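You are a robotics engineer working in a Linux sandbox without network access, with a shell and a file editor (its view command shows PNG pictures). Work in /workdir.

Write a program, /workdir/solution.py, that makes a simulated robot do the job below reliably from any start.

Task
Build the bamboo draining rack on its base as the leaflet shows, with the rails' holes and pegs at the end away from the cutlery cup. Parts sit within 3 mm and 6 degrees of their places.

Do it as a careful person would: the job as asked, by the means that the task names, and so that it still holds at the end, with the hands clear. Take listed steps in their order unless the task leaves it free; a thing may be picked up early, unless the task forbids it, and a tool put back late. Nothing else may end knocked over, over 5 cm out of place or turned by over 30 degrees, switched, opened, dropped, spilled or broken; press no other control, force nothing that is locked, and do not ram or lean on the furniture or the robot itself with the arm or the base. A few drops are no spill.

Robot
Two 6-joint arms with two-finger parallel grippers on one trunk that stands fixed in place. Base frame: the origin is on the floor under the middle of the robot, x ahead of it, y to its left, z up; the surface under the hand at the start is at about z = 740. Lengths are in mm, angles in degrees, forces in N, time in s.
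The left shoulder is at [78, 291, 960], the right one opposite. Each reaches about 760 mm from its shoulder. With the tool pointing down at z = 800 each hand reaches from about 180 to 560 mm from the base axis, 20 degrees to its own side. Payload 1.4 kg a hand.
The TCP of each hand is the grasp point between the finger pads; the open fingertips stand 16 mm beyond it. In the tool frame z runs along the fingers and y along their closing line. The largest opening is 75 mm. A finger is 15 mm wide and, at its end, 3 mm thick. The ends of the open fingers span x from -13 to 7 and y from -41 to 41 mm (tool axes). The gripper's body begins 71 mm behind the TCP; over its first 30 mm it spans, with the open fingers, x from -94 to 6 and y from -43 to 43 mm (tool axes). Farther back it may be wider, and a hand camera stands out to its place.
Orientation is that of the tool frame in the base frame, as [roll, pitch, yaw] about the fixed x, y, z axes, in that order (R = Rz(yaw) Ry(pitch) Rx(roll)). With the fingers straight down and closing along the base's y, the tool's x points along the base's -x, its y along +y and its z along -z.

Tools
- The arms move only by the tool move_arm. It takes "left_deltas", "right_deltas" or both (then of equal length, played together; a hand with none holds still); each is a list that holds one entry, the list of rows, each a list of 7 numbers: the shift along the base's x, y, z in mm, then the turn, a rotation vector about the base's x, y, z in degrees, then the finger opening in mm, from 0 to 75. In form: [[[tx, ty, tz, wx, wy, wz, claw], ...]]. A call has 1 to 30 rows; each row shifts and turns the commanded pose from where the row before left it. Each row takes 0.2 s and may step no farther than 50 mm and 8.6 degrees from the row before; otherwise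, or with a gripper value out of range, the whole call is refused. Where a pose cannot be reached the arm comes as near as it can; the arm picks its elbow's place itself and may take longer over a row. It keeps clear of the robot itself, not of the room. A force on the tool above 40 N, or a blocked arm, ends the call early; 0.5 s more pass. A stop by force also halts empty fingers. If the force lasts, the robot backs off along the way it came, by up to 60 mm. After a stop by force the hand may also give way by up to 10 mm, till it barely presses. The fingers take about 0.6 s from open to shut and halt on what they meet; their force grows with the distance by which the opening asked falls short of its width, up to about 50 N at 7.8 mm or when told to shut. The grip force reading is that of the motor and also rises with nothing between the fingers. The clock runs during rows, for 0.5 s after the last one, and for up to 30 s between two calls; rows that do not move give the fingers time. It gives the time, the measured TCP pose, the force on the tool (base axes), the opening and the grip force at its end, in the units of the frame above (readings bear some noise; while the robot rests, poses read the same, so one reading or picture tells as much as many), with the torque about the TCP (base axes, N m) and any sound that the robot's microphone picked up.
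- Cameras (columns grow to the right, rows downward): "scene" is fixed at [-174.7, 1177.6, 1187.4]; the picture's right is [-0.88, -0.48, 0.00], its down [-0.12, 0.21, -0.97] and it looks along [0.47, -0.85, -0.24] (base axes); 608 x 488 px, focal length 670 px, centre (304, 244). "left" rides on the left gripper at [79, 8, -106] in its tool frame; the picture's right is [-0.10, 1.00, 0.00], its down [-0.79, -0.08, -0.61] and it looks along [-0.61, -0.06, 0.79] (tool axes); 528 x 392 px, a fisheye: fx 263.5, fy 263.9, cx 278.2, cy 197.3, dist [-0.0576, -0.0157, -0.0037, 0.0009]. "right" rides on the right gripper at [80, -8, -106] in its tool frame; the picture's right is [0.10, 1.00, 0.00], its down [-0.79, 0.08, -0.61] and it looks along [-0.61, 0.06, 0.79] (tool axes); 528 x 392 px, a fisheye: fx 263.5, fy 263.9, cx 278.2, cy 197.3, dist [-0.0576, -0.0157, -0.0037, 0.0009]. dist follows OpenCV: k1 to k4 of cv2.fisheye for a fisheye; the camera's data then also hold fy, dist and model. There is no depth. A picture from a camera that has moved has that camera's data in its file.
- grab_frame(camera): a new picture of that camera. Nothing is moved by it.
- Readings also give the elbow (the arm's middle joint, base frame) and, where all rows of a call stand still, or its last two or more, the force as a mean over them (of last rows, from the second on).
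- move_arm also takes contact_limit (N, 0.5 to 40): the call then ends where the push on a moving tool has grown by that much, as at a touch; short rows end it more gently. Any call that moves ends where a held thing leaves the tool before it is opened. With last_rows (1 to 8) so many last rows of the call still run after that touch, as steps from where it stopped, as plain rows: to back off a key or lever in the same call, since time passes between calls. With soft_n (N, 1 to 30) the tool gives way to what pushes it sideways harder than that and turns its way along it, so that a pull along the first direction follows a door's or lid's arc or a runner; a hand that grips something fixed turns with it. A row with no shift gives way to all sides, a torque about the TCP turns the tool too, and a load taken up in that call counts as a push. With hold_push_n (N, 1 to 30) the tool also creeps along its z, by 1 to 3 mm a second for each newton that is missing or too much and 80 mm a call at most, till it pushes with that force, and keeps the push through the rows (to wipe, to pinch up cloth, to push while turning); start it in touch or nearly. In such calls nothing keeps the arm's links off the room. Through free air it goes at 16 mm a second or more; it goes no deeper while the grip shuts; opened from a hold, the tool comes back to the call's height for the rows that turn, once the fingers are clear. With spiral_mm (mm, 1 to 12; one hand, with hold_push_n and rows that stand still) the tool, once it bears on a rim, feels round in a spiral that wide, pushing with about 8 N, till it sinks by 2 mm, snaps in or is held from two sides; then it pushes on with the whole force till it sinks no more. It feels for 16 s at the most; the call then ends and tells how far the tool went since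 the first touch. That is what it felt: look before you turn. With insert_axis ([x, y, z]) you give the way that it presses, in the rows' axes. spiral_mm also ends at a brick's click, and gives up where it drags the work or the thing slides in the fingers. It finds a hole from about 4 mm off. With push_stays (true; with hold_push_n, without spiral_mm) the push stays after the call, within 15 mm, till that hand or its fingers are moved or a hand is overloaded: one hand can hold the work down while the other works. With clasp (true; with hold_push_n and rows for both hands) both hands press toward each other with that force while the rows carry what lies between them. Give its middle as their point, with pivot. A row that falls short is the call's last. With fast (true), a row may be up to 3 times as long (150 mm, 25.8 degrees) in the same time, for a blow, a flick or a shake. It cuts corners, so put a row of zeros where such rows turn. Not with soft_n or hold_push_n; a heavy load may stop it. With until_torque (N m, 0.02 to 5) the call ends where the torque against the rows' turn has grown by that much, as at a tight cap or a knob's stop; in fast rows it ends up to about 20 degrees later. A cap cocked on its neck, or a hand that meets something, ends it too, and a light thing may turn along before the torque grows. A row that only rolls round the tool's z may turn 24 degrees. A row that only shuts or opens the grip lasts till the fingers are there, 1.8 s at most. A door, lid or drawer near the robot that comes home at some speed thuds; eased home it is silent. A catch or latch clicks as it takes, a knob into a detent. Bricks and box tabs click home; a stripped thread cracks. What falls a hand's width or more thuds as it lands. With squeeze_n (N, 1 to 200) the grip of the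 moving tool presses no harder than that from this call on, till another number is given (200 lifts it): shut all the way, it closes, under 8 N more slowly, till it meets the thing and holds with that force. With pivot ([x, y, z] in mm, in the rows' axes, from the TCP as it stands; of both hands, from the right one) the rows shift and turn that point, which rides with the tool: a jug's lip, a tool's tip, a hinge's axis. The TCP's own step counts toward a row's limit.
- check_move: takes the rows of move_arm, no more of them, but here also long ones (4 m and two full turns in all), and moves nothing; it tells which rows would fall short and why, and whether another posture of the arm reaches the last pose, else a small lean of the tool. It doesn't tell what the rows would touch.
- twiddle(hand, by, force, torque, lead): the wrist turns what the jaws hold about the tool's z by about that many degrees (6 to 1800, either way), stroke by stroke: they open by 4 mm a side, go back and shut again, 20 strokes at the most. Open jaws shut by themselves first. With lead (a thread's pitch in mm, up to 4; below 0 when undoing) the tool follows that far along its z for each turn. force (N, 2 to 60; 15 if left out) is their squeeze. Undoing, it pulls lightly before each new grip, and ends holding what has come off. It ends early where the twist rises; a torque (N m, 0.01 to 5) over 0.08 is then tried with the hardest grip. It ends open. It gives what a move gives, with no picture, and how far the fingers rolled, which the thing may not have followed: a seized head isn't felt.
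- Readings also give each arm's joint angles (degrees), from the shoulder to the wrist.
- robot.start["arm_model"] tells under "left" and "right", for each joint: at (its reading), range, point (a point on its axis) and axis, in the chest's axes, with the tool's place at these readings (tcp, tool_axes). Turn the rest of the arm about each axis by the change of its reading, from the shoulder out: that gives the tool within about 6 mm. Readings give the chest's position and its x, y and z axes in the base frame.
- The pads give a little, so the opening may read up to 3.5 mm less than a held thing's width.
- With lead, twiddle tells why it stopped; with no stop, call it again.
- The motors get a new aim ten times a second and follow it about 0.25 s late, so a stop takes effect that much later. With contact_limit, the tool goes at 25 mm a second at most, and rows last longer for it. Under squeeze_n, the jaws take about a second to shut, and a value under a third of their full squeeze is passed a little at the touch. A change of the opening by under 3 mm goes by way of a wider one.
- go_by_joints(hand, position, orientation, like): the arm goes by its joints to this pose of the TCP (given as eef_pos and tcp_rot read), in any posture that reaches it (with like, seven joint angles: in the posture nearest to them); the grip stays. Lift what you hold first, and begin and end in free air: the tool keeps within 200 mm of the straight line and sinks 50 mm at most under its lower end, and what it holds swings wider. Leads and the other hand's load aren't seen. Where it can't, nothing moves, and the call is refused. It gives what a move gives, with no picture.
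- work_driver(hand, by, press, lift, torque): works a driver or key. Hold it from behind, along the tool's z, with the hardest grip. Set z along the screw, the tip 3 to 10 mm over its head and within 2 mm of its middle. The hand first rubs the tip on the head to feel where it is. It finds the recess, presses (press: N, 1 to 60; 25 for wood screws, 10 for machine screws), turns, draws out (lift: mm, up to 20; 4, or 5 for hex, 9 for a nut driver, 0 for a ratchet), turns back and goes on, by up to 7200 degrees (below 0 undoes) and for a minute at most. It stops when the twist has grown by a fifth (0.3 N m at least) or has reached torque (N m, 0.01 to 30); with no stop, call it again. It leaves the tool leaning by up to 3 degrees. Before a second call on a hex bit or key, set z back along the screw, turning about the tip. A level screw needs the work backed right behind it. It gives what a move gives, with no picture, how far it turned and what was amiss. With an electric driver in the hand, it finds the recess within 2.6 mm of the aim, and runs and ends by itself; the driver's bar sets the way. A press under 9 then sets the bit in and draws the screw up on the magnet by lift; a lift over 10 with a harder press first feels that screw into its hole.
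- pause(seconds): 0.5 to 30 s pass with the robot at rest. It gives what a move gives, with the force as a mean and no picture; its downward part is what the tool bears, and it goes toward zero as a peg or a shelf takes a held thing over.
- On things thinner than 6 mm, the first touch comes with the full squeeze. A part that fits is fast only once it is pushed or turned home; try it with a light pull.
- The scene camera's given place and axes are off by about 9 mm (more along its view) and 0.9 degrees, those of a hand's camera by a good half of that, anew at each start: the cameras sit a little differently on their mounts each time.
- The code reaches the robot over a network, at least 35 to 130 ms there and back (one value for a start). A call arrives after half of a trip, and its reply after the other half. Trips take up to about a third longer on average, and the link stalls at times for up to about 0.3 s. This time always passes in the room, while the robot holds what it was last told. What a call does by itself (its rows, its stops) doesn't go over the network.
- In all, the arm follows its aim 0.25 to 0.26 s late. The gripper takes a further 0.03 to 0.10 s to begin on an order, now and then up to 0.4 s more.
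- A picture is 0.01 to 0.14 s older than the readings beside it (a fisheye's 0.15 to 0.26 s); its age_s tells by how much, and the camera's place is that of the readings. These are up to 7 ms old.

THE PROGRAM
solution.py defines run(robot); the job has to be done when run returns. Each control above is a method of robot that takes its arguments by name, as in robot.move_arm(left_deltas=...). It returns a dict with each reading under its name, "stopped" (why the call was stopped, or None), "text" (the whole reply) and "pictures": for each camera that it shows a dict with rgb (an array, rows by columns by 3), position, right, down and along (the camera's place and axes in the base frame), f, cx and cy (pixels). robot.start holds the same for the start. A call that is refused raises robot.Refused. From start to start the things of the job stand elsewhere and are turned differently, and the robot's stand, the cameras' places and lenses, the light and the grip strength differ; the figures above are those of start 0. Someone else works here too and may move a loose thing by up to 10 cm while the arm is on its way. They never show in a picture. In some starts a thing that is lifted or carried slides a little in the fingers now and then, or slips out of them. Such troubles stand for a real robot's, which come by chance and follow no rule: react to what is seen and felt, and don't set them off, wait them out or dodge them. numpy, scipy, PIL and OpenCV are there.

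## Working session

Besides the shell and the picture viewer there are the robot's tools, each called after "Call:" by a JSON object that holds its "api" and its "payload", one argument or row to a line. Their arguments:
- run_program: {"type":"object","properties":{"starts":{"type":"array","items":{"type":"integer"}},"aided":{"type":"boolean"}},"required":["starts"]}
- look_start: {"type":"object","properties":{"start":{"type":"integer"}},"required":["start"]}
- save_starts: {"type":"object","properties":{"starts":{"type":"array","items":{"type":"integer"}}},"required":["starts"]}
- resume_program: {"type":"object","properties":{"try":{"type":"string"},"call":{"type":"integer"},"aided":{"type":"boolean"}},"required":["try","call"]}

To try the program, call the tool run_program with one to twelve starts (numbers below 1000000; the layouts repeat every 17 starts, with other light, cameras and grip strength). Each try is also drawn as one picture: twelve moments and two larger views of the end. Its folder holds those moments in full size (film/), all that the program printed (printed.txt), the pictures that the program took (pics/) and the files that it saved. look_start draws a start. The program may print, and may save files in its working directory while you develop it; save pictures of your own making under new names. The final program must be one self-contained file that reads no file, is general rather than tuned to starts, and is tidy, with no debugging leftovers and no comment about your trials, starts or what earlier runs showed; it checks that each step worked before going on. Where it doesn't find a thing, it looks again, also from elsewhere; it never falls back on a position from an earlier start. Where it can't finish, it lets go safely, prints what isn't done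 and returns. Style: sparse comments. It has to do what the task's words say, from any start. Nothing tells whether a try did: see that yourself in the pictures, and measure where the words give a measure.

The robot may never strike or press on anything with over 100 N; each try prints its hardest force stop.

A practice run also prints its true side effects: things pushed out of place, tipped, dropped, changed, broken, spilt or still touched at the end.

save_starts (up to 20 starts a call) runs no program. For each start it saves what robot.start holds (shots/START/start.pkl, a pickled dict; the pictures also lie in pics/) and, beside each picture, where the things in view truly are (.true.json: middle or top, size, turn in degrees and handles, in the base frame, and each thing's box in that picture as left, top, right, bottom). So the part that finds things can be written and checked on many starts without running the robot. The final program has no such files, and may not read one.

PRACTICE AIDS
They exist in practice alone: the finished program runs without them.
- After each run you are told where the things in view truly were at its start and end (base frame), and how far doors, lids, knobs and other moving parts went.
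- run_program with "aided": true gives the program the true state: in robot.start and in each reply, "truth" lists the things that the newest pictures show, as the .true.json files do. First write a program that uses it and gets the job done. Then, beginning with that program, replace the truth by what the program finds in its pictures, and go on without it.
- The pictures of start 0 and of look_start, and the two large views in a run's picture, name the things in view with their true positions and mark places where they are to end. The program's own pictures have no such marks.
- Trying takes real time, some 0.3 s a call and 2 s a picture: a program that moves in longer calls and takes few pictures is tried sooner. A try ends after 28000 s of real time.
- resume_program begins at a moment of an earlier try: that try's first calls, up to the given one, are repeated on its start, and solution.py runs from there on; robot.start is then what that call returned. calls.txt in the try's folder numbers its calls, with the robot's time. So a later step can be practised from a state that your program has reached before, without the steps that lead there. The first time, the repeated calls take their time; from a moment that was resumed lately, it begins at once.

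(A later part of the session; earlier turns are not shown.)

```bash
cd /workdir && sed -n 1,420p solution.py
```

```text
"""Builds the bamboo draining rack. Poses are 4 x 4 matrices in mm and degrees, in the parts board's frame:
its origin is on the floor under the place of the base, and the holders of the small parts lie toward -y."""
import itertools

import cv2
import numpy as np
from scipy import ndimage
from scipy.linalg import block_diag
from scipy.spatial import ConvexHull
from scipy.spatial.transform import Rotation

HANDS = ("left", "right")
SIDE = {"left": 1.0, "right": -1.0}
Q_MIN = np.array([-148.0, -88.0, 15.0, -88.0, 2.0, -118.0])
Q_MAX = np.array([173.0, 118.0, 175.0, 88.0, 178.0, 118.0])
STICTION = np.array([0.22, 0.92, 0.52, 0.53, 0.42, 0.42])
OPEN = 75.0
TABLE, BOARD, FLOOR = 740.0, 752.0, 756.0

# Tone of a face that looks up, its change on an upright face, and the spread.
PAINT = {
    "other": ((-0.7, 0.09, 0.1), (0, 0, 0), (1.0, 0.15, 0.2)),
    "table": ((-0.6, 0.24, 0.38), (-0.35, 0.02, 0.0), (0.4, 0.06, 0.11)),
    "board": ((-0.2, 0.01, 0.01), (-0.65, 0.08, 0.12), (0.35, 0.05, 0.07)),
    "base": ((-0.7, -0.13, -0.05), (-0.75, -0.04, 0), (0.4, 0.07, 0.06)),
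    "shade": ((-1.1, -0.15, -0.05), (0, 0, 0), (0.45, 0.06, 0.06)),
    "inside": ((-0.7, 0.03, 0.07), (0, 0, 0), (0.5, 0.05, 0.07)),
    "bamboo": ((-0.23, 0.17, 0.35), (-0.6, 0.05, 0.1), (0.3, 0.06, 0.11)),
    "hole": ((-1.6, 0.3, 0.55), (0, 0, 0), (0.6, 0.13, 0.3)),
    "block": ((-0.45, 0.18, 0.28), (-0.45, 0.02, 0.05), (0.3, 0.06, 0.1)),
    "peg": ((-0.8, 0.32, 0.32), (-0.5, 0.08, 0.17), (0.33, 0.08, 0.14)),
    "cup": ((-0.07, 0.01, 0.01), (-0.4, 0.04, 0.07), (0.35, 0.06, 0.09)),
    "divider": ((-0.7, -0.36, -0.04), (-0.3, 0, 0), (0.3, 0.16, 0.08)),
    "hand": ((-1.6, 0.03, 0.0), (0, 0, 0), (0.5, 0.08, 0.1)),
}
PAINTS = list(PAINT)
TONE, SHADE, SPREAD = (np.array([v[i] for v in PAINT.values()], np.float32) for i in range(3))
SHADOW = np.float32((0.5, -0.03, -0.06))
FIELD = 61.0
GAMMA, CLIPPED = 2.2, 253
CHROMA = 4.0
FAIR_FIT, GOOD_FIT = 0.36, 0.55


# ---------------------------------------------------------------- poses and kinematics

def rx(a):
    c, s = np.cos(np.radians(a)), np.sin(np.radians(a))
    return np.array([[1, 0, 0], [0, c, -s], [0, s, c]])


def ry(a):
    c, s = np.cos(np.radians(a)), np.sin(np.radians(a))
    return np.array([[c, 0, s], [0, 1, 0], [-s, 0, c]])


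def rz(a):
    c, s = np.cos(np.radians(a)), np.sin(np.radians(a))
    return np.array([[c, -s, 0], [s, c, 0], [0, 0, 1]])


def pose(p=(0, 0, 0), R=None):
    T = np.eye(4)
    T[:3, 3] = p
    if R is not None:
        T[:3, :3] = R
    return T


def inv(T):
    return pose(-T[:3, :3].T @ T[:3, 3], T[:3, :3].T)


def apply(T, P):
    return np.asarray(P, float) @ T[:3, :3].T + T[:3, 3]


def unit(v):
    v = np.asarray(v, float)
    return v / np.maximum(np.linalg.norm(v, axis=-1, keepdims=True), 1e-12)


def rotvec(R):
    return Rotation.from_matrix(R[:3, :3]).as_rotvec(degrees=True)


def rotmat(w):
    return cv2.Rodrigues(np.radians(np.asarray(w, float)))[0]


def shifted(T, d):
    return pose(T[:3, 3] + d, T[:3, :3])


def raised(T, dz):
    return shifted(T, np.array([0, 0, dz]))


def bearing(v):
    return np.degrees(np.arctan2(v[1], v[0]))


def chain(hand, q):
    """Tool pose, and a point and the axis of each joint."""
    s = SIDE[hand]
    p1 = np.array([60.0, 300.0 * s, 960.0])
    A = rz(-s * q[0])
    pitch = A[:, 1]
    p2 = p1 + 20.0 * A[:, 0]
    A = A @ ry(q[1])
    p3 = p2 + 264.0 * A[:, 2]
    A = A @ ry(q[2])
    p4 = p3 + A @ (-60.0, 0.0, 245.0)
    A = A @ ry(q[3])
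    p5 = p4 + 74.0 * A[:, 2]
    side = -s * A[:, 0]
    A = A @ rx(-s * (q[4] - 90.0)) @ rz(-s * q[5])
    T = pose(p5 + A @ (44.0, 0.0, 166.3), A)
    return T, np.array([p1, p2, p3, p4, p5, p5]), np.array([(0, 0, -s), pitch, pitch, pitch, side, -s * A[:, 2]])


def fk(hand, q):
    return chain(hand, q)[0]


def ik(hand, T):
    """Joint angles for a tool pose, whatever their limits; None if it is too far."""
    s = SIDE[hand]
    w = T[:3, 3] - T[:3, :3] @ (44.0, 0.0, 166.3) - (60.0, 300.0 * s, 960.0)
    turn = bearing(w)
    B = rz(-turn) @ T[:3, :3]
    phi = np.arctan2(B[0, 2], B[2, 2]) % (2 * np.pi)
    q5 = 90.0 + s * np.degrees(np.arcsin(np.clip(B[1, 2], -1, 1)))
    q6 = -s * np.degrees(np.arctan2(B[1, 0], B[1, 1]))
    r = np.hypot(w[0], w[1]) - 20.0 - 74.0 * np.sin(phi)
    z = w[2] - 74.0 * np.cos(phi)
    upper, fore = 264.0, np.hypot(60.0, 245.0)
    c = (r * r + z * z - upper ** 2 - fore ** 2) / (2 * upper * fore)
    if abs(c) > 1:
        return None
    bend = np.arccos(c)
    q2 = np.degrees(np.arctan2(r, z) - np.arctan2(fore * np.sin(bend), upper + fore * c))
    q3 = np.degrees(bend + np.arctan2(60.0, 245.0))
    return np.array([-s * turn, q2, q3, np.degrees(phi) - q2 - q3, q5, q6])


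def slack(q):
    """Degrees left to the nearest joint limit."""
    return -99.0 if q is None else float(min((q - Q_MIN).min(), (Q_MAX - q).min()))


def tool(p, yaw=0.0, tilt=0.0, roll=0.0):
    """Fingers down, camera looking along yaw; tilt swings the fingers away from the camera."""
    return pose(p, rz(yaw) @ rx(roll) @ ry(180.0 - tilt))


# ---------------------------------------------------------------- shapes

def box(x0, x1, y0, y1, z0, z1):
    return np.array([(x, y, z) for x in (x0, x1) for y in (y0, y1) for z in (z0, z1)], float)


def cylinder(x, y, r, z0, z1, n=20):
    a = np.arange(n) * 2 * np.pi / n
    r = r * 2 / (1 + np.cos(np.pi / n))
    return np.array([(x + r * np.cos(t), y + r * np.sin(t), z) for t in a for z in (z0, z1)])


def walls(x, y, a, b, section):
    """Four walls round an opening of half-sizes a and b; section lists (outward, z) corners."""
    t = max(o for o, _ in section)
    return [np.array([(x + e * (a + t), y + s * (b + o), z) if long else (x + s * (a + o), y + e * (b + t), z)
                      for e in (-1, 1) for o, z in section]) for s in (-1, 1) for long in (True, False)]


class Shape:
    """Convex solids, each with a paint, and sample points along their edges."""

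    def __init__(self, solids, step=4.0, keep=None):
        planes, self.first, paints, rows = [], [], [], []
        for paint, corners in solids:
            hull = ConvexHull(corners)
            eq = hull.equations
            own = eq[np.unique(eq.round(4), axis=0, return_index=True)[1]]
            self.first.append(len(planes))
            planes += list(own)
            paints.append(PAINTS.index(paint))
            for i, tri in enumerate(hull.simplices):
                for k, j in enumerate(hull.neighbors[i]):
                    if j > i and eq[i, :3] @ eq[j, :3] < 0.9999:
                        a, b = corners[np.delete(tri, k)]
                        length = np.linalg.norm(b - a)
                        n = max(1, int(round(length / step)), 3 * (length > 8))
                        rows += [[*(a + (b - a) * (m + 0.5) / n), *unit(b - a), *eq[i, :3], *eq[j, :3],
                                  length / n, len(paints) - 1] for m in range(n)]
        self.planes = np.array(planes, np.float32)
        self.paints = np.array(paints)
        self.owner = np.searchsorted(self.first, np.arange(len(planes)), "right") - 1
        corners = np.vstack([c for _, c in solids])
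        self.lo, self.hi = corners.min(0), corners.max(0)
        self.middle, self.half = (self.lo + self.hi) / 2, (self.hi - self.lo) / 2
        rows = np.array(rows)
        self.points, self.solid = rows[:, :3], rows[:, 13].astype(int)
        P, n1, n2 = rows[:, :3], rows[:, 6:9], rows[:, 9:12]
        ok = np.minimum(self.distance(P + 0.3 * n1 - 0.1 * n2), self.distance(P + 0.3 * n2 - 0.1 * n1)) > 0
        ok |= self.paints[self.solid] == PAINTS.index("hole")
        if keep:
            ok &= keep(P)
        self.edges = rows[ok]

    def distance(self, P):
        d = np.asarray(P, np.float32) @ self.planes[:, :3].T + self.planes[:, 3]
        return np.maximum.reduceat(d, self.first, axis=1).min(1)

    def nearest(self, P, enough):
        P = P[(np.abs(P - self.middle) < self.half + max(enough, 0)).all(1)]
        return min(enough, self.distance(P).min()) if len(P) else enough

    def cast(self, o, d):
        """For rays from o: which of them hit, how far, and the paint and normal there."""
        with np.errstate(divide="ignore", invalid="ignore"):
            a, b = (self.lo - o) / d, (self.hi - o) / d
            far = np.maximum(a, b).min(1)
            idx = np.flatnonzero((np.minimum(a, b).max(1) <= far) & (far > 0))
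            den = d[idx].astype(np.float32) @ self.planes[:, :3].T
            t = -(self.planes[:, :3] @ o + self.planes[:, 3]).astype(np.float32) / den
        entry = np.where(den < 0, t, -np.inf)
        if not len(idx):
            return idx, np.zeros(0), np.zeros(0, int), np.zeros((0, 3))
        t_in = np.maximum.reduceat(entry, self.first, axis=1)
        t_out = np.minimum.reduceat(np.where(den >= 0, t, np.inf), self.first, axis=1)
        t_in[~((t_in < t_out) & (t_in > 0))] = np.inf
        solid, depth = t_in.argmin(1), t_in.min(1)
        hit = np.isfinite(depth)
        face = np.where(self.owner == solid[hit, None], entry[hit], -np.inf).argmax(1)
        return idx[hit], depth[hit], self.paints[solid[hit]], self.planes[face, :3]


class Body:
    def __init__(self, kind, shape, T, doubt=None):
        self.kind, self.shape, self.T, self.doubt = kind, shape, T, doubt
        self.place, self.shown, self.refusals = None, 0.0, 0


def cast(bodies, origin, rays):
    """Depth, body number, paint and upward share of the normal where each ray ends."""
    n = len(rays)
    depth, who, paint, up = np.full(n, np.inf), np.full(n, -1), np.zeros(n, int), np.zeros(n)
    for k, body in enumerate(bodies):
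        R = body.T[:3, :3]
        idx, t, p, normal = body.shape.cast((origin - body.T[:3, 3]) @ R, rays @ R)
        m = t < depth[idx]
        idx = idx[m]
        depth[idx], who[idx], paint[idx], up[idx] = t[m], k, p[m], normal[m] @ R[2]
    return depth, who, paint, up


def gap(ours, theirs, enough):
    """The least distance between two groups of bodies, or enough if it is more."""
    if not theirs:
        return enough
    back = np.linalg.inv([b.T for b in theirs])
    middle, half = np.array([b.shape.middle for b in theirs]), np.array([b.shape.half for b in theirs])
    for a in ours:
        T = back @ a.T
        apart = (np.abs(T[:, :3, :3] @ a.shape.middle + T[:, :3, 3] - middle) - half
                 - np.abs(T[:, :3, :3]) @ a.shape.half).max(1)
        for k in np.flatnonzero(apart < enough):
            enough = theirs[k].shape.nearest(apply(T[k], a.shape.points), enough)
            enough = a.shape.nearest(apply(inv(T[k]), theirs[k].shape.points), enough)
    return enough


# ---------------------------------------------------------------- the kit and the hands

def chamfered(z):
    return [(0, FLOOR + 0.2), (2.7, FLOOR + 0.2), (2.7, z), (0.7, z - 1.9)]


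def tube(a, b, thick, z0, z1):
    return [box(*span, z0, z1) for s in (-1, 1)
            for span in ((-a, a, s * b, s * (b + thick)), (s * a, s * (a + thick), -b, b))]


def painted(paint, *solids):
    return [(paint, corners) for corners in solids]


SHAPES = {
    "end piece": Shape(painted("bamboo", box(-70, 70, -6, 6, -22.5, 10.5), *(
        box(a, b, -6, 6, 10.5, 22.5) for a, b in ((-70, -52.8), (-31.2, 31.2), (52.8, 70))))),
    "rail": Shape(painted("bamboo", box(-140, 140, -10, 10, -8, 16), *(
        box(a, b, -10, 10, -16, -8) for a, b in ((-140, -131.8), (-118.2, 118.2), (131.8, 140))))
        + painted("hole", *(cylinder(x, 0, 6.5, 10, 16.02) for x in (0, -45, -90))),
        keep=lambda P: (np.abs(P[:, 1]) > 9) | (P[:, 2] > 15.9) | (np.abs(P[:, 0]) > 110)),
    "peg": Shape(painted("peg", cylinder(0, 0, 6, -42.5, 42.5)), 6),
    "cup": Shape(painted("cup", box(-32.5, 32.5, -23.5, 23.5, -42.5, -41), *tube(32.5, 23.5, 2.3, -42, 42.5))
                 + painted("inside", box(-32, 32, -23, 23, -42, -40), *tube(32.4, 23.4, 0.05, -42, 42.4)),
                 keep=lambda P: (np.abs(P) < (30, 21, 41.5)).any(1)),
    "divider": Shape(painted("divider", np.array([(s * x, y, z) for s in (-1, 1) for y in (-1.5, 1.5)
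                                                  for x, z in ((22.5, -52.5), (22.5, 39.5), (12, 52.5))]))),
}
FIXTURES = {
    "base": Shape(painted("base", box(-77.5, 77.5, -108, 108, BOARD, FLOOR - 0.2),
                          *walls(0, 0, 84.7, 147.2, [(-1, BOARD + 2), (2.7, BOARD + 3),
                                                     (2.7, FLOOR + 10.3), (-1, FLOOR)]),
                          *walls(0, 125, 71.1, 7.1, chamfered(FLOOR + 12.5)),
                          *walls(0, -125, 71.1, 7.1, chamfered(FLOOR + 12.5)),
                          *walls(0, -68, 27, 36, chamfered(FLOOR + 10.5)))
                  + painted("shade", box(-84.7, 84.7, -147.2, 147.2, BOARD, FLOOR - 0.3)),
                  6, lambda P: (np.abs(P[:, 0]) < 76) | (np.abs(P[:, 1]) < 138)),
    "board": Shape(painted("board", box(-170, 130, -370, 370, TABLE, BOARD)), 8),
    "block": Shape(painted("block", box(25.5, 120.5, -325.3, -185.3, BOARD, BOARD + 18)), 5),
    "cheeks": Shape(painted("block", *(box(x, x + 5.6, -350, -300, BOARD, BOARD + 18) for x in (-42.8, -32.8))), 5),
    "table": Shape(painted("table", box(-209, 600, -625, 625, TABLE - 30, TABLE)),
                   15, lambda P: (P[:, 2] > TABLE - 1) & (P[:, 0] < 150)),
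    "leaflet": Shape(painted("other", np.array([(x + lean, y, z) for lean, z in ((0, TABLE), (140, TABLE + 270))
                                                for x in (150, 300) for y in (-280, 300)])), 20),
}
LEAFLET = Shape(painted("board", np.array([(x, y, TABLE + z) for x, z in ((-96, 0), (38, 265), (96, 0))
                                           for y in (-210, 210)])), 12, lambda P: P[:, 0] < 39)
HOLDERS = {
    "peg": [pose((x, y, BOARD + 42.5)) for x in (45, 100) for y in (-205, -255, -305)],
    "divider": [pose((-35, -325, BOARD + 52.5), rz(90))],
}


def finger(s):
    def section(z, thick):
        a = 16 - z
        return [(x, s * y, z) for x in (6.14 + 0.0126 * a, -6.1 - 0.884 * a) for y in (0.047 * a, thick)]
    knee = section(-11.3, 7.5)
    return Shape(painted("hand", np.array(section(15.5, 3.05) + knee),
                         np.array(knee + section(-50.8, 23.2) + section(-62.1, 23.5)),
                         box(-94, -50, s * 3, s * 23, -62, -52)),
                 3, lambda P: (P[:, 2] > -38) | (P[:, 0] > 0) & (np.abs(P[:, 1]) > 20))


FINGERS = {s: finger(s) for s in (-1, 1)}
PALM = Shape(painted("hand", box(-94, 7, -48, 48, -101, -69), box(-94, -5, -48, 48, -69, -60),
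                     cylinder(-44, 0, 33, -200, -101, 8)), 8)
CAMERA = Shape(painted("hand", box(-14, 80, -14, 14, -126, -110), np.array(
    [(88 + x, y, z - 118) for x, z in ((21, 0), (0, 21), (-21, 0), (0, -21)) for y in (-22, 22)])), 8)
LINKS = [Shape(painted("hand", corners), 20) for corners in (
    box(-42, 42, -45, 45, -40, 304), box(-65, 40, -38, 38, -40, 290), box(-72, 35, -38, 38, -35, 106))]
STAND = Shape(painted("hand", box(-160, 162, -435, 435, 800, 862), cylinder(-60, 0, 35, 860, 1500, 8),
                      *(cylinder(60, y, 55, 860, 1000, 8) for y in (-300, 300))), 20)


def gripper(T, width):
    return [Body("finger", FINGERS[s], T @ pose((0, s * width / 2, 0))) for s in (-1, 1)] + [
        Body("palm", PALM, T), Body("camera", CAMERA, T)]


# ---------------------------------------------------------------- pictures

def tones(rgb):
    """Log brightness, redness and yellowness."""
    v = np.log(np.maximum(rgb, 0) + np.float32(0.08 ** GAMMA)) / np.float32(GAMMA)
    r, g, b = v[..., 0], v[..., 1], v[..., 2]
    return np.stack([0.3 * r + 0.55 * g + 0.15 * b, r - g, g - b], -1)


def sample(image, u):
    flat = np.asarray(u, np.float32).reshape(-1, 2)
    padded = np.zeros((-(-len(flat) // 1024) * 1024 or 1024, 2), np.float32)
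    padded[:len(flat)] = flat
    out = cv2.remap(image, padded.reshape(-1, 1024, 2), None, cv2.INTER_LINEAR)
    return out.reshape(-1, *image.shape[2:])[:len(flat)].reshape(*np.shape(u)[:-1], *image.shape[2:])


class Lens:
    def __init__(self, pic):
        self.f = np.array([pic["f"], pic["fy"]])
        self.c = np.array([pic["cx"], pic["cy"]])
        self.k = np.array(pic["dist"], float)
        h, w = pic["rgb"].shape[:2]
        rays = self.rays(np.stack(np.meshgrid(np.arange(w), np.arange(h)), -1))
        self.inside, self.coarse = rays[..., 2] > np.cos(np.radians(FIELD)), rays[1::3, 1::3]

    def gain(self, t):
        k, t2 = self.k, t * t
        return 1 + t2 * (k[0] + t2 * (k[1] + t2 * (k[2] + t2 * k[3])))

    def project(self, X):
        r = np.hypot(X[..., 0], X[..., 1]) + 1e-9
        t = np.minimum(np.arctan2(r, X[..., 2]), 1.45)
        return X[..., :2] * (t * self.gain(t) / r)[..., None] * self.f + self.c

    def rays(self, u):
        m = (np.asarray(u, float) - self.c) / self.f
        d = np.linalg.norm(m, axis=-1) + 1e-9
        t = d
        for _ in range(20):
            t = np.minimum(d / self.gain(t), 1.45)
        return np.concatenate([m * (np.sin(t) / d)[..., None], np.cos(t)[..., None]], -1)


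class View:
    """One picture, and the pose T of its camera."""

    def __init__(self, rgb, lens, T, white):
        self.lens, self.T, self.doubt, self.fit = lens, T, None, 0.0
        self.rgb = cv2.GaussianBlur((rgb / white).astype(np.float32) ** GAMMA, (0, 0), 0.6)
        self.free, self.peak = lens.inside.astype(np.uint8), cv2.dilate(rgb.max(-1), None)

    def without(self, bodies):
        """The free part of the picture that these bodies don't cover."""
        free = self.free.copy()
        for body in bodies:
            X = apply(inv(self.T) @ body.T, body.shape.points)
            for k in np.unique(body.shape.solid[X[:, 2] > 0]):
                hull = cv2.convexHull(self.lens.project(X[(body.shape.solid == k) & (X[:, 2] > 0)]).astype(np.int32))
                cv2.fillConvexPoly(free, hull, 0)
                cv2.polylines(free, [hull], True, 0, 5)
        return free

    def depths(self, bodies):
        """Per pixel: how far the sight is free of these bodies."""
        rays = self.lens.coarse @ self.T[:3, :3].T
```

```bash
cd /workdir && sed -n 420,900p solution.py
```

```text
        rays = self.lens.coarse @ self.T[:3, :3].T
        depth = np.minimum(cast(bodies, self.T[:3, 3], rays.reshape(-1, 3))[0], 1200).astype(np.float32)
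        return cv2.resize(cv2.erode(depth.reshape(rays.shape[:2]), None), self.free.shape[::-1])

    def balance(self):
        """Scale the colours so that the board is white."""
        u = self.pixels(plane(-160, 120, -360, 360, BOARD, 8.0))
        colours = sample(self.rgb, u)[self.sees(u) & (sample(self.peak, u) < CLIPPED)]
        light, red, yellow = tones(colours).T
        colours = colours[(light > -0.6) & (np.abs(red) < 0.06) & (np.abs(yellow) < 0.12)]
        if len(colours) > 60:
            self.rgb /= np.median(colours[colours[:, 1] >= np.median(colours[:, 1])], 0)

    def pixels(self, P):
        return self.lens.project(apply(inv(self.T), P))

    def sees(self, u):
        return sample(self.free, u) > 0

    def outline(self, wanted, bodies):
        """The edge samples of the wanted bodies that should show, with the tones on both sides."""
        eye, parts = self.T[:3, 3], []
        for body in wanted:
            e, R = body.shape.edges, body.T[:3, :3]
            to_eye = (eye - body.T[:3, 3]) @ R - e[:, :3]
            f1, f2 = (to_eye * e[:, 6:9]).sum(1) > 0, (to_eye * e[:, 9:12]).sum(1) > 0
            crease = f1 & f2 & ((e[:, 6:9] * e[:, 9:12]).sum(1) < 0.88)
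            m = ((f1 != f2) | crease) & self.sees(self.pixels(apply(body.T, e[:, :3])))
            parts.append(np.c_[e[m, :3], apply(body.T, e[m, :3]), e[m, 3:6] @ R.T, e[m, 12], crease[m],
                               np.full(m.sum(), bodies.index(body)), (e[m, 6:9] + e[m, 9:12]) @ R.T])
        e = np.vstack(parts)
        ray = e[:, 3:6] - eye
        dist = np.linalg.norm(ray, axis=1)
        ray /= dist[:, None]
        across = np.cross(e[:, 6:9], ray)
        length = np.linalg.norm(across, axis=1) * e[:, 9] / dist * self.lens.f[0]
        across = unit(across)
        off = across * 1.6 / self.lens.f[0]
        hits = cast(bodies, eye, np.vstack([ray - off, ray + off, unit(e[:, 3:6] + 0.05 * e[:, 12:15] - eye)]))
        depth, who, paint, up = (a.reshape(3, -1)[:2] for a in hits)
        own = who == e[:, 11]
        ok = (hits[0].reshape(3, -1)[2] > dist - 1) & (own | (depth > 0.98 * dist)).all(0)
        ok &= np.where(e[:, 10] > 0, own.all(0), own.any(0))
        tone = TONE[paint] + SHADE[paint] * (1 - np.clip(1.55 * up, 0, 1))[..., None]
        ok &= (paint[0] != paint[1]) | (np.abs(tone[0, :, 0] - tone[1, :, 0]) > 0.12)
        ok &= length > 0.25
        return dict(local=e[ok, :3], P=e[ok, 3:6], across=across[ok] * dist[ok, None], body=e[ok, 11].astype(int),
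                    paint=paint[:, ok], tone=tone[:, ok], weight=np.minimum(length[ok] / 5.0, 1.0))

    def match(self, wanted, bodies, reach, strict=0.25):
        """Add to each edge sample the likely edges of the picture, up to reach pixels to either side."""
        m = self.outline(wanted, bodies)
        u = self.pixels(m["P"])
        ray = unit(m["P"] - self.T[:3, 3])
        along = unit(self.pixels(m["P"] + 1e-3 * np.cross(ray, m["across"])) - u)
        n = np.c_[-along[:, 1], along[:, 0]]
        n *= np.sign(((self.pixels(m["P"] + 1e-3 * m["across"]) - u) * n).sum(1))[:, None]
        step = 0.5 if reach < 7 else 1.0
        pad, one = int(2 / step), int(1 / step)
        s = np.arange(-int(reach / step) - pad, int(reach / step) + pad + 1) * step
        line = u[:, None] + s[:, None] * n[:, None]
        rgb = sum(sample(self.rgb, line + k * along[:, None]) for k in (-1.2, 0, 1.2)) / 3
        clear = self.sees(line)
        tone = tones(rgb)
        a, b = tone[:, :-2 * pad], tone[:, 2 * pad:]
        g = (rgb[:, 2 * one:] - rgb[:, :-2 * one])[:, pad - one - 1:len(s) - pad - one + 1]
        mean = unit(rgb[:, 2 * one:] + rgb[:, :-2 * one])[:, pad - one - 1:len(s) - pad - one + 1]
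        power = (g * g).sum(-1)
        slope = np.sqrt(power + CHROMA * np.maximum(power - (g * mean).sum(-1) ** 2, 0))
        left, mid, right = slope[:, :-2], slope[:, 1:-1], slope[:, 2:]
        spread = SPREAD[m["paint"]][:, :, None]
        da, db = a - m["tone"][0][:, None], b - m["tone"][1][:, None]
        unknown = (m["paint"] == 0).any(0)[:, None]
        misfit = np.where(unknown, 0, np.minimum(((da - db)[..., 0] / 0.4) ** 2, 2))
        for d, wide in zip((da, db), spread):
            shadow = np.minimum(d[..., :1], 0)
            misfit += (((d - shadow * SHADOW) / wide) ** 2).sum(-1)
        seen, expected = (a - b) * (1, 2.5, 1.5), ((m["tone"][0] - m["tone"][1]) * (1, 2.5, 1.5))[:, None]
        either = unknown | (np.linalg.norm(expected, axis=-1) < 0.2)
        contrast = np.maximum(np.linalg.norm(seen, axis=-1) * np.where(either, 1, 0.25),
                              (seen * unit(expected)).sum(-1))
        like = np.exp(-strict * misfit) * np.clip((contrast - 0.05) / 0.2, 0, 1)
        like *= (mid > left) & (mid >= right) & clear[:, :-2 * pad] & clear[:, 2 * pad:]
        like *= mid > 0.6 * ndimage.maximum_filter1d(mid, 2 * int(2.5 / step) + 1, axis=1)
        place = s[pad:-pad] + step * np.clip(0.5 * (right - left) / np.maximum(2 * mid - left - right, 1e-9), -1, 1)
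        best = np.argsort(-like, axis=1)[:, :3]
        m.update(view=self, bodies=bodies, n=n, like=np.take_along_axis(like, best, 1),
                 at=np.take_along_axis(place, best, 1) + (u * n).sum(1)[:, None])
        return m


def pull(m, sigma):
    """Per edge sample: its place, the pixels it has to move, the pixels it moves per mm, and the trust."""
    view = m["view"]
    P = np.empty_like(m["local"])
    for k in np.unique(m["body"]):
        P[m["body"] == k] = apply(m["bodies"][k].T, m["local"][m["body"] == k])
    u = (view.pixels(P + np.vstack([np.zeros(3), 0.05 * np.eye(3)])[:, None]) * m["n"]).sum(-1)
    gap = m["at"] - u[0][:, None]
    w = m["like"] * np.exp(-0.5 * (gap / sigma) ** 2)
    total = w.sum(1)
    return P, (w * gap).sum(1) / (total + 1e-12), (u[1:] - u[0]).T / 0.05, total / (total + 0.08)


def nudged(T, d):
    return pose(T[:3, 3] + d[:3], rotmat(d[3:]) @ T[:3, :3])


def offset(T, T0):
    return np.r_[T[:3, 3] - T0[:3, 3], rotvec(T[:3, :3] @ T0[:3, :3].T)]


def lever(P, centre, slope):
    return np.c_[slope, np.radians(np.cross(P - centre, slope))]


def agreement(matches, body=None):
    """How much of the expected outline, of one body or of all, is found, and how much is expected."""
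    found, expected = 0.0, 1e-9
    for m in matches:
        weight = m["weight"] * (m["body"] == m["bodies"].index(body) if body else 1)
        found, expected = found + pull(m, 1.0)[3] @ weight, expected + weight.sum()
    return found, expected


def align(movers, views, wanted, bodies, reach, strict=0.25):
    """Move views and bodies, each within its doubt, till the wanted outlines lie on the pictures' edges."""
    starts, stiffness = [mover.T for mover in movers], np.linalg.inv(block_diag(*(mover.doubt for mover in movers)))
    while True:
        matches = [view.match(wanted, bodies, reach, strict) for view in views]
        for sigma in np.maximum(reach * np.array([0.45, 0.33, 0.25]), 1.0):
            H, b = stiffness.copy(), -stiffness @ np.hstack([offset(mover.T, T) for mover, T in zip(movers, starts)])
            for m in matches:
                P, miss, slope, trust = pull(m, sigma)
                signs = [m["body"][:, None] == bodies.index(mover) if mover in bodies else -1 * (mover is m["view"])
                         for mover in movers]
                J = np.hstack([sign * lever(P, mover.T[:3, 3], slope) for mover, sign in zip(movers, signs)])
                w = 0.5 * trust * m["weight"] / sigma
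                H += J.T @ (J * w[:, None])
                b += J.T @ (w * miss)
            for mover, step in zip(movers, np.linalg.solve(H, b).reshape(-1, 6)):
                mover.T = nudged(mover.T, step)
        if reach <= 3:
            break
        reach = max(3, 0.5 * reach)
    doubt = np.linalg.inv(H)
    for k, mover in enumerate(movers):
        mover.doubt = doubt[6 * k:6 * k + 6, 6 * k:6 * k + 6]
    return matches


def spread(*sigmas):
    return np.diag(np.square(sigmas).astype(float))


def whiteness(rgb):
    colours = rgb[cv2.dilate(rgb.max(-1), None) < CLIPPED].astype(float)
    least = colours.min(1)
    low, high = np.percentile(least, (90, 98))
    return np.median(colours[(least >= low) & (least <= high)], 0)


def plane(x0, x1, y0, y1, z, step):
    x, y = np.meshgrid(np.arange(x0, x1 + 1e-6, step), np.arange(y0, y1 + 1e-6, step))
    return np.stack([x, y, np.full_like(x, z)], -1)


def find_base(views, frame):
    """The rough pose of the dark base on its white board, in the robot's frame."""
    grid = plane(-200, 1100, -860, 860, FLOOR, 8.0)
    maps, count = np.zeros((*grid.shape[:2], 2), np.float32), np.zeros(grid.shape[:2], np.float32)
    for view in views:
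        u = view.pixels(apply(frame, grid))
        light, red, yellow = np.moveaxis(tones(sample(view.rgb, u)), -1, 0)
        dark = (red < -0.055) & (light < -0.15)
        white = (light > -0.35) & (np.abs(yellow) < 0.1) & ~dark
        maps += (np.stack([dark, white], -1) - 0.5) * view.sees(u)[..., None]
        count += view.sees(u)
    maps /= np.maximum(count, 1)[..., None]
    local, best = plane(-416, 416, -416, 416, 0, 8.0), (-np.inf, None)
    for yaw in range(-60, 61, 3):
        base, board = ((np.abs(local @ rz(yaw) - s.middle) < s.half)[..., :2].all(-1)
                       for s in (FIXTURES["base"], FIXTURES["board"]))
        stencil = np.stack([2.0 * base, board & ~base], -1).astype(np.float32)
        _, score, _, (i, j) = cv2.minMaxLoc(cv2.matchTemplate(maps, stencil, cv2.TM_CCORR))
        if score / stencil.sum() > best[0]:
            best = score / stencil.sum(), pose((*(grid[j, i, :2] + 416), 0), rz(yaw))
    return best[1]


# ---------------------------------------------------------------- finding parts

RESTS = {"end piece": (np.eye(3), rx(90)), "rail": (np.eye(3), rx(90)), "peg": (ry(90), np.eye(3)),
         "cup": (np.eye(3), rx(90), ry(90)), "divider": (np.eye(3), rx(90), ry(90))}
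FLIPS = (np.eye(3), rx(180), rz(180), ry(180))
SLIDES = {"end piece": range(12, 49, 12), "rail": range(15, 91, 15)}
AREA = (-215, 300, -600, 600)


def likeness(kind, view):
    """Per pixel, from 0 to 1: has it the colour of this kind of part?"""
    light, red, yellow = np.moveaxis(tones(cv2.GaussianBlur(view.rgb, (0, 0), 1.0)), -1, 0)
    if kind == "peg":
        margins = (red - 0.2) / 0.08, (1.35 * red - yellow) / 0.05, (yellow - 0.5 * red) / 0.05
    elif kind == "divider":
        off_base = view.without([Body("base", FIXTURES["base"], np.eye(4))])
        margins = (0.12 * off_base - 0.24 - red) / 0.08,
    elif kind == "cup":
        off_board = view.without([Body("board", FIXTURES["board"], np.eye(4))])
        margins = (0.16 - red) / 0.05, (red + 0.04) / 0.03, (0.26 - yellow) / 0.08, off_board - (0.1 + light) / 0.6
    else:
        margins = (yellow - 0.17) / 0.1, (yellow - 1.8 * red) / 0.06
    return np.clip(0.5 + np.min(margins, 0), 0, 1).astype(np.float32)


def coverage(part, views, bodies):
    """The share of the part's visible surface that has its colour."""
    P = apply(part.T, part.shape.middle + 0.7 * (part.shape.points - part.shape.middle))
    alike, seen = 0.0, 1e-9
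    for view in views:
        u = view.pixels(P)
        shows = view.sees(u) & (cast(bodies, view.T[:3, 3], unit(P - view.T[:3, 3]))[1] == bodies.index(part))
        area = shows * cv2.contourArea(cv2.convexHull(u.astype(np.float32)))
        alike, seen = alike + sample(likeness(part.kind, view), u) @ area, seen + area.sum()
    return alike / seen


def guesses(kind, views, bodies, count=3):
    """Poses at rest that fill the room which has the part's colour in every view."""
    step, heights = 4.0, np.arange(TABLE + 2, TABLE + 150, 4.0)
    grid = plane(*AREA, 0, step)
    parts = [body for body in bodies if body.kind in SHAPES]
    alike = [part for part in parts if part.shape.paints[0] == SHAPES[kind].paints[0]]
    pictures = [(view, np.dstack([likeness(kind, view), view.without(alike) * view.depths(parts)])) for view in views]
    eyes = np.array([view.T[:3, 3] for view in views])[:, None, None]
    room = np.zeros((*grid.shape[:2], len(heights)), np.float32)
    for k, z in enumerate(heights):
        P = grid + (0, 0, z)
        like, depth = np.moveaxis([sample(maps, view.pixels(P)) for view, maps in pictures], -1, 0)
        seen = depth > np.linalg.norm(P - eyes, axis=-1)
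        room[..., k] = (0.7 * np.where(seen, like, 1).min(0) * seen.any(0)
                        + 0.3 * (like * seen).sum(0) / np.maximum(seen.sum(0), 2))
    above = np.array([0.0, 0.0, 3e4])
    rays = unit(grid.reshape(-1, 3) + (0, 0, BOARD) - above)
    depth = cast([body for body in bodies if body.kind not in HOLDERS], above, rays)[0]
    ground = np.maximum(above[2] + depth * rays[:, 2], TABLE).reshape(grid.shape[:2])
    low, high = ndimage.minimum_filter(ground, 3), ndimage.maximum_filter(ground, 17)

    def filled(P):
        cells = (P - (AREA[0], AREA[2], heights[0])) / step
        return ndimage.map_coordinates(room, np.moveaxis(cells[..., [1, 0, 2]], -1, 0), order=0, mode="nearest")

    chosen = []
    for rest in RESTS[kind]:
        half = np.abs(rest @ SHAPES[kind].half)
        core, shell = (np.array(list(itertools.product(*(np.linspace(-h, h, 2 + int(h / 14)) for h in size))))
                       for size in (np.maximum(half - 4, 0), half + 8))
        shell = shell[(np.abs(shell[:, :2]) > half[:2] + 7).any(1)]
        shell[:, 2] = np.clip(shell[:, 2], -half[2] / 2, half[2])
        spots = np.unique(np.vstack([np.c_[grid.reshape(-1, 3)[:, :2], np.round(z.ravel()) + half[2]]
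                                     for z in (low, high, (low + high) / 2)]), axis=0)
        fill = filled(spots[:, None] + np.outer((-0.6, 0, 0.6), (0, 0, half[2]))).mean(1)
        spots, found = spots[np.argsort(-fill)[:min(2500, (fill > 0.3).sum())]], []
        for yaw in np.arange(0, 180, np.clip(400 / half[:2].max(), 3, 45)):
            inner, outer = (filled(spots[:, None] + P @ rz(yaw).T).mean(1) for P in (core, shell))
            score = inner - 0.8 * outer
            found += [(score[k], pose(spots[k], rz(yaw) @ rest)) for k in np.argsort(-score)[:40] if score[k] > 0.15]
        most = len(chosen) + count
        for _, T in sorted(found, key=lambda f: -f[0]):
            if len(chosen) < most and not any(np.linalg.norm(T[:3, 3] - U[:3, 3]) < 12 and
                                              np.abs((T[:3, :3] * U[:3, :3]).sum(0)).min() > 0.96 for U in chosen):
                chosen.append(T)
    return chosen


def rims(views):
    """Poses of cups whose upper borders lie on bright lines or steps of the pictures."""
    local, found = plane(-56, 56, -56, 56, 0, 2.0), []
    for ground, rest in itertools.product((BOARD, TABLE), RESTS["cup"]):
        half = np.abs(rest @ SHAPES["cup"].half)
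        floor = ndimage.grey_opening if rest[2, 2] > 0.9 else ndimage.grey_erosion
        grid, lines, count = plane(*AREA, ground + 2 * half[2], 2.0), 0, 0
        for view in views:
            u = view.pixels(grid)
            light, seen = tones(sample(view.rgb, u))[..., 0], ndimage.minimum_filter(view.sees(u), 5)
            lines, count = lines + np.minimum(light - floor(light, 5), 0.25) * seen, count + seen
        lines, best = np.pad(lines / np.maximum(count, 2), 28).astype(np.float32), (-np.inf, None)
        for yaw in range(0, 180, 6):
            outward = (np.abs(local @ rz(yaw)) - half)[..., :2].max(-1) + 1.2
            stencil = np.exp(-(outward / 2) ** 2) - 0.4 * np.exp(-(outward / 5) ** 2)
            _, score, _, (i, j) = cv2.minMaxLoc(cv2.matchTemplate(lines, stencil.astype(np.float32), cv2.TM_CCORR))
            if score > best[0]:
                best = score, pose((*grid[j, i, :2], ground + half[2]), rz(yaw) @ rest)
        found.append(best[1])
    return found


def clearest(views, part, bodies, count=3):
    P = apply(part.T, box(-1, 1, -1, 1, -1, 1) * np.minimum(0.7 * part.shape.half, 30))
    others = [body for body in bodies if body.kind in SHAPES and body is not part]

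    def worth(view):
        eye = view.T[:3, 3]
        far = np.linalg.norm(P - eye, axis=1)
        return view.sees(view.pixels(P)) @ ((0.2 + (cast(others, eye, unit(P - eye))[0] > far)) / far)
    return views if len(views) <= count else sorted(views, key=worth)[-count:]


def merit(part, views, bodies, reach, share=0.42):
    """Fit the part to the views; above zero if it has its colour and more than this share of its outline."""
    views = clearest(views, part, bodies)
    found, part.shown = agreement(align([part], views, [part], bodies, reach))
    faint = {("divider", True): 0.1, ("cup", False): -1}
    coloured = coverage(part, views, bodies) > faint.get((part.kind, part.T[2, 2] > 0.9), share)
    return found - share * (part.shown + 5) if coloured else -part.shown


def settle(part, size, within=2.5):
    """Put a part that lies nearly flat on the table or the board quite flat on it, and set its doubt."""
    k = np.abs(part.T[2, :3]).argmax()
    up = part.T[:3, k] * np.sign(part.T[2, k])
    above = min((part.T[2, 3] - part.shape.half[k] - z for z in (TABLE, BOARD)), key=abs)
    lean = np.abs(np.delete(part.T[2, :3] * np.maximum(part.shape.half, 15), k)).max()
    if part.kind in HOLDERS and k == 2:
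        part.doubt = spread(0.5 * size, 0.5 * size, 0.3 * size, size, size, 0.5 * size)
    elif part.kind == "peg":
        part.doubt = spread(size, size, 0.2 * size, 0.3 * size, 0.3 * size, size)
    elif max(abs(above), lean) > within:
        part.doubt = spread(size, size, 0.4 * size, *[0.6 * size] * 3)
    else:
        part.T = nudged(part.T, np.r_[0, 0, -above, np.degrees(np.cross(up, (0, 0, 1)))])
        part.doubt = spread(size, size, 0.2, 0.2, 0.2, 0.6 * size)
    return part


def slides(kind):
    """Shifts along a long part; its long edges match after any of them."""
    return [pose((s * x, 0, 0)) for x in SLIDES.get(kind, ()) for s in (-1, 1)]


def seek(kind, views, bodies, hints):
    """The best match for one more part of this kind, or None."""
    def tried(T, doubt, reach, bonus=0):
        part = Body(kind, SHAPES[kind], T, doubt)
        score = merit(part, views, bodies + [part], reach) + 4 * part.T[2, 2] - 4
        free = gap([part], bodies, 0) > -4 and all(np.linalg.norm(offset(part.T, b.T)[:3]) > 8
                                                   for b in bodies if b.kind == kind)
        return (score * (1 + bonus) if free else -np.inf), part

    tries = [tried(T, spread(7, 7, 4, 3, 3, 6), 16) for T in guesses(kind, views, bodies) + hints]
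    tries += [tried(T, spread(3, 3, 1, 1, 1, 3), 6) for T in (rims(views) if kind == "cup" else ())]
    for _, part in sorted(tries, key=lambda t: -t[0])[:1]:
        tries += [tried(part.T @ slide, spread(4, 4, 2, 2, 2, 2), 8) for slide in slides(kind)]
    for _, part in sorted(tries, key=lambda t: -t[0])[:2]:
        for flip in FLIPS[:4 if kind == "rail" else 2]:
            flat = settle(Body(kind, part.shape, part.T @ pose(R=flip)), 4, 16)
            tries += [tried(part.T @ pose(R=flip), spread(3, 3, 3, 3, 3, 3), 6), tried(flat.T, flat.doubt, 8, 0.15)]
    score, part = max(tries, key=lambda t: t[0], default=(0, None))
    return part if score > 0 else None


# ---------------------------------------------------------------- the arms

# What an arm's readings leave out, as typical values and their spreads.
ERRORS = {
    "stand": ((0, 0, 0, 0, 0, 0), (20, 20, 5, 0.7, 0.7, 3)),
    "mount": ((0, 0, 0, 0, 0, 0), (5, 5, 5, 0.35, 0.35, 0.35)),
    "zero": ((0, 0, 0, 0, 0, 0), (0.1, 1.5, 1.5, 2, 2, 2)),
    "sag": ((0, 0, 0, 0.7, 0, 0), (0.01, 0.2, 0.2, 0.7, 0.7, 0.01)),
    "play": ((-0.17, -0.07, -0.01, -0.08, -0.07, -0.04), (0.1, 0.05, 0.05, 0.1, 0.1, 0.1)),
    "scale": ((0, 0, 0, 0, 0, 0), (0.5, 0.5, 0.5, 0.7, 0.7, 0.7)),
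    "local": ((0, 0, 0, 0, 0, 0), (0.05, 0.05, 0.05, 0.1, 0.1, 0.1)),
}
TYPICAL, UNSURE = (np.array([v[i] for v in ERRORS.values()], float).ravel() for i in range(2))
MOUNT, LOCAL = slice(6, 12), slice(36, 42)
Q_MIDDLE = np.array([0.0, 40.0, 80.0, 60.0, 90.0, 0.0])


class Trouble(Exception):
    pass


def loads(hand, q):
    """The torque of the arm's weight on each joint."""
    T, points, axes = chain(hand, q)
    centres = np.vstack([(points[1:4] + points[2:5]) / 2, points[4], apply(T, (-44, 0, -90))])
    arms = centres[:, None] - points
    carried = np.tri(5, 6, 1) * np.array([1.3, 1.0, 0.45, 0.4, 0.7])[:, None]
    return 9.81e-3 * (carried * (arms[..., 0] * axes[:, 1] - arms[..., 1] * axes[:, 0])).sum(0)


def reading(reply, hand):
    return pose(reply[hand + "_eef_pos"], Rotation.from_euler("xyz", reply[hand + "_tcp_rot"], True).as_matrix())


def stride(A, B):
    """The step from A to B, as a share of the longest row."""
    d = offset(B, A)
    return max(np.linalg.norm(d[:3]) / 48.0, np.linalg.norm(d[3:]) / 8.3)


class Arm:
    """One arm. Its pictures teach it where its hand truly is."""

    def __init__(self, robot, hand):
        self.robot, self.hand = robot, hand
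        pic = robot.start["pictures"].get(hand) or robot.grab_frame(camera=hand)["pictures"][hand]
        self.lens, self.white = Lens(pic), whiteness(pic["rgb"])
        self.aim = reading(robot.start, hand)
        axes = Rotation.from_matrix(np.c_[pic["right"], pic["down"], pic["along"]]).as_matrix()
        self.given_mount = inv(self.aim) @ pose(pic["position"], axes)
        self.shoulder, self.frame, self.placed = pose((60, 300 * SIDE[hand], 960)), np.eye(4), False
        self.errors, self.doubt = TYPICAL.copy(), np.diag(UNSURE ** 2)
        self.q, self.lean = ik(hand, self.aim), np.zeros(6)
        self.width = robot.start[hand + "_gripper_width"]
        self.claw = min(self.width, OPEN)
        self.held, self.grip, self.grasp, self.stopped = None, None, None, False

    def stand(self, errors=None):
        return self.frame @ nudged(self.shoulder, (self.errors if errors is None else errors)[:6]) @ inv(self.shoulder)

    def mount(self, errors=None):
        return nudged(self.given_mount, (self.errors if errors is None else errors)[MOUNT])

    def skew(self, q, lean, errors=None):
        """True joint angles less their readings."""
        zero, sag, play, scale, local = (self.errors if errors is None else errors)[12:].reshape(5, 6)
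        return zero + sag * loads(self.hand, q) + play * lean + scale * np.radians(q - Q_MIDDLE) + local

    def joints(self, errors=None):
        return self.q + self.skew(self.q, self.lean, errors)

    def tcp(self, errors=None):
        return self.stand(errors) @ fk(self.hand, self.joints(errors))

    def camera(self, errors=None):
        return self.tcp(errors) @ self.mount(errors)

    def solve(self, T):
        return ik(self.hand, inv(self.stand()) @ T)

    def slack(self, q):
        return slack(None if q is None else q - self.errors[12:18])

    def bodies(self, q, width):
        stand = self.stand()
        T, points, axes = chain(self.hand, q)
        links = [Body("link", shape, stand @ pose(p, np.c_[np.cross(axes[1], z), axes[1], z]))
                 for shape, p, z in zip(LINKS, points[1:], unit(np.diff(points[1:5], axis=0)))]
        return gripper(stand @ T, width) + links

    def picture(self):
        rgb = self.robot.grab_frame(camera=self.hand)["pictures"][self.hand]["rgb"]
        return View(rgb, self.lens, self.camera(), self.white)

    def find_mount(self, view):
        """Learn the camera's place from the fingers in its picture."""
        fingers, camera = gripper(np.eye(4), self.width)[:2], view.T
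        view.T = self.given_mount
        m = view.outline(fingers, fingers)
        inward = m["across"] * np.where(m["paint"][1] > 0, 0.012, -0.012)[:, None]
        light = np.minimum(tones(view.rgb)[..., 0], -0.7)
        shifts = np.array(list(itertools.product(np.arange(-16, 17, 2.0), repeat=3)))
        outer, inner = (sample(light, view.pixels(m["P"] + s * inward - shifts[:, None])) for s in (-1, 1))
        view.T = shifted(view.T, shifts[(np.clip(outer - inner, -0.3, 0.3) @ m["weight"]).argmax()])
        view.doubt = np.diag(UNSURE[MOUNT] ** 2)
        found, expected = agreement(align([view], [view], fingers, fingers, 6))
        if found > 0.5 * expected:
            self.errors[MOUNT] = offset(view.T, self.given_mount)
            self.doubt[MOUNT, MOUNT] = view.doubt + spread(0.3, 0.1, 0.3, 0, 0, 0)
        view.T = camera

    def learn(self, view, base, wanted, bodies):
        """Place the view by what it shows, and correct the arm's errors and the loose base by that."""
        camera, stayed = self.camera(), (base.T, base.doubt)
        J = np.array([offset(self.camera(self.errors + d), camera) for d in 0.01 * np.eye(len(TYPICAL))]).T / 0.01
        doubt = J @ self.doubt @ J.T + spread(0.15, 0.15, 0.15, 0.03, 0.03, 0.03)
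        blur = np.sqrt(np.diag(doubt + base.doubt) @ (1, 1, 1, 20, 20, 20))

        def cases():
            for reach in (6, 16, 36):
```

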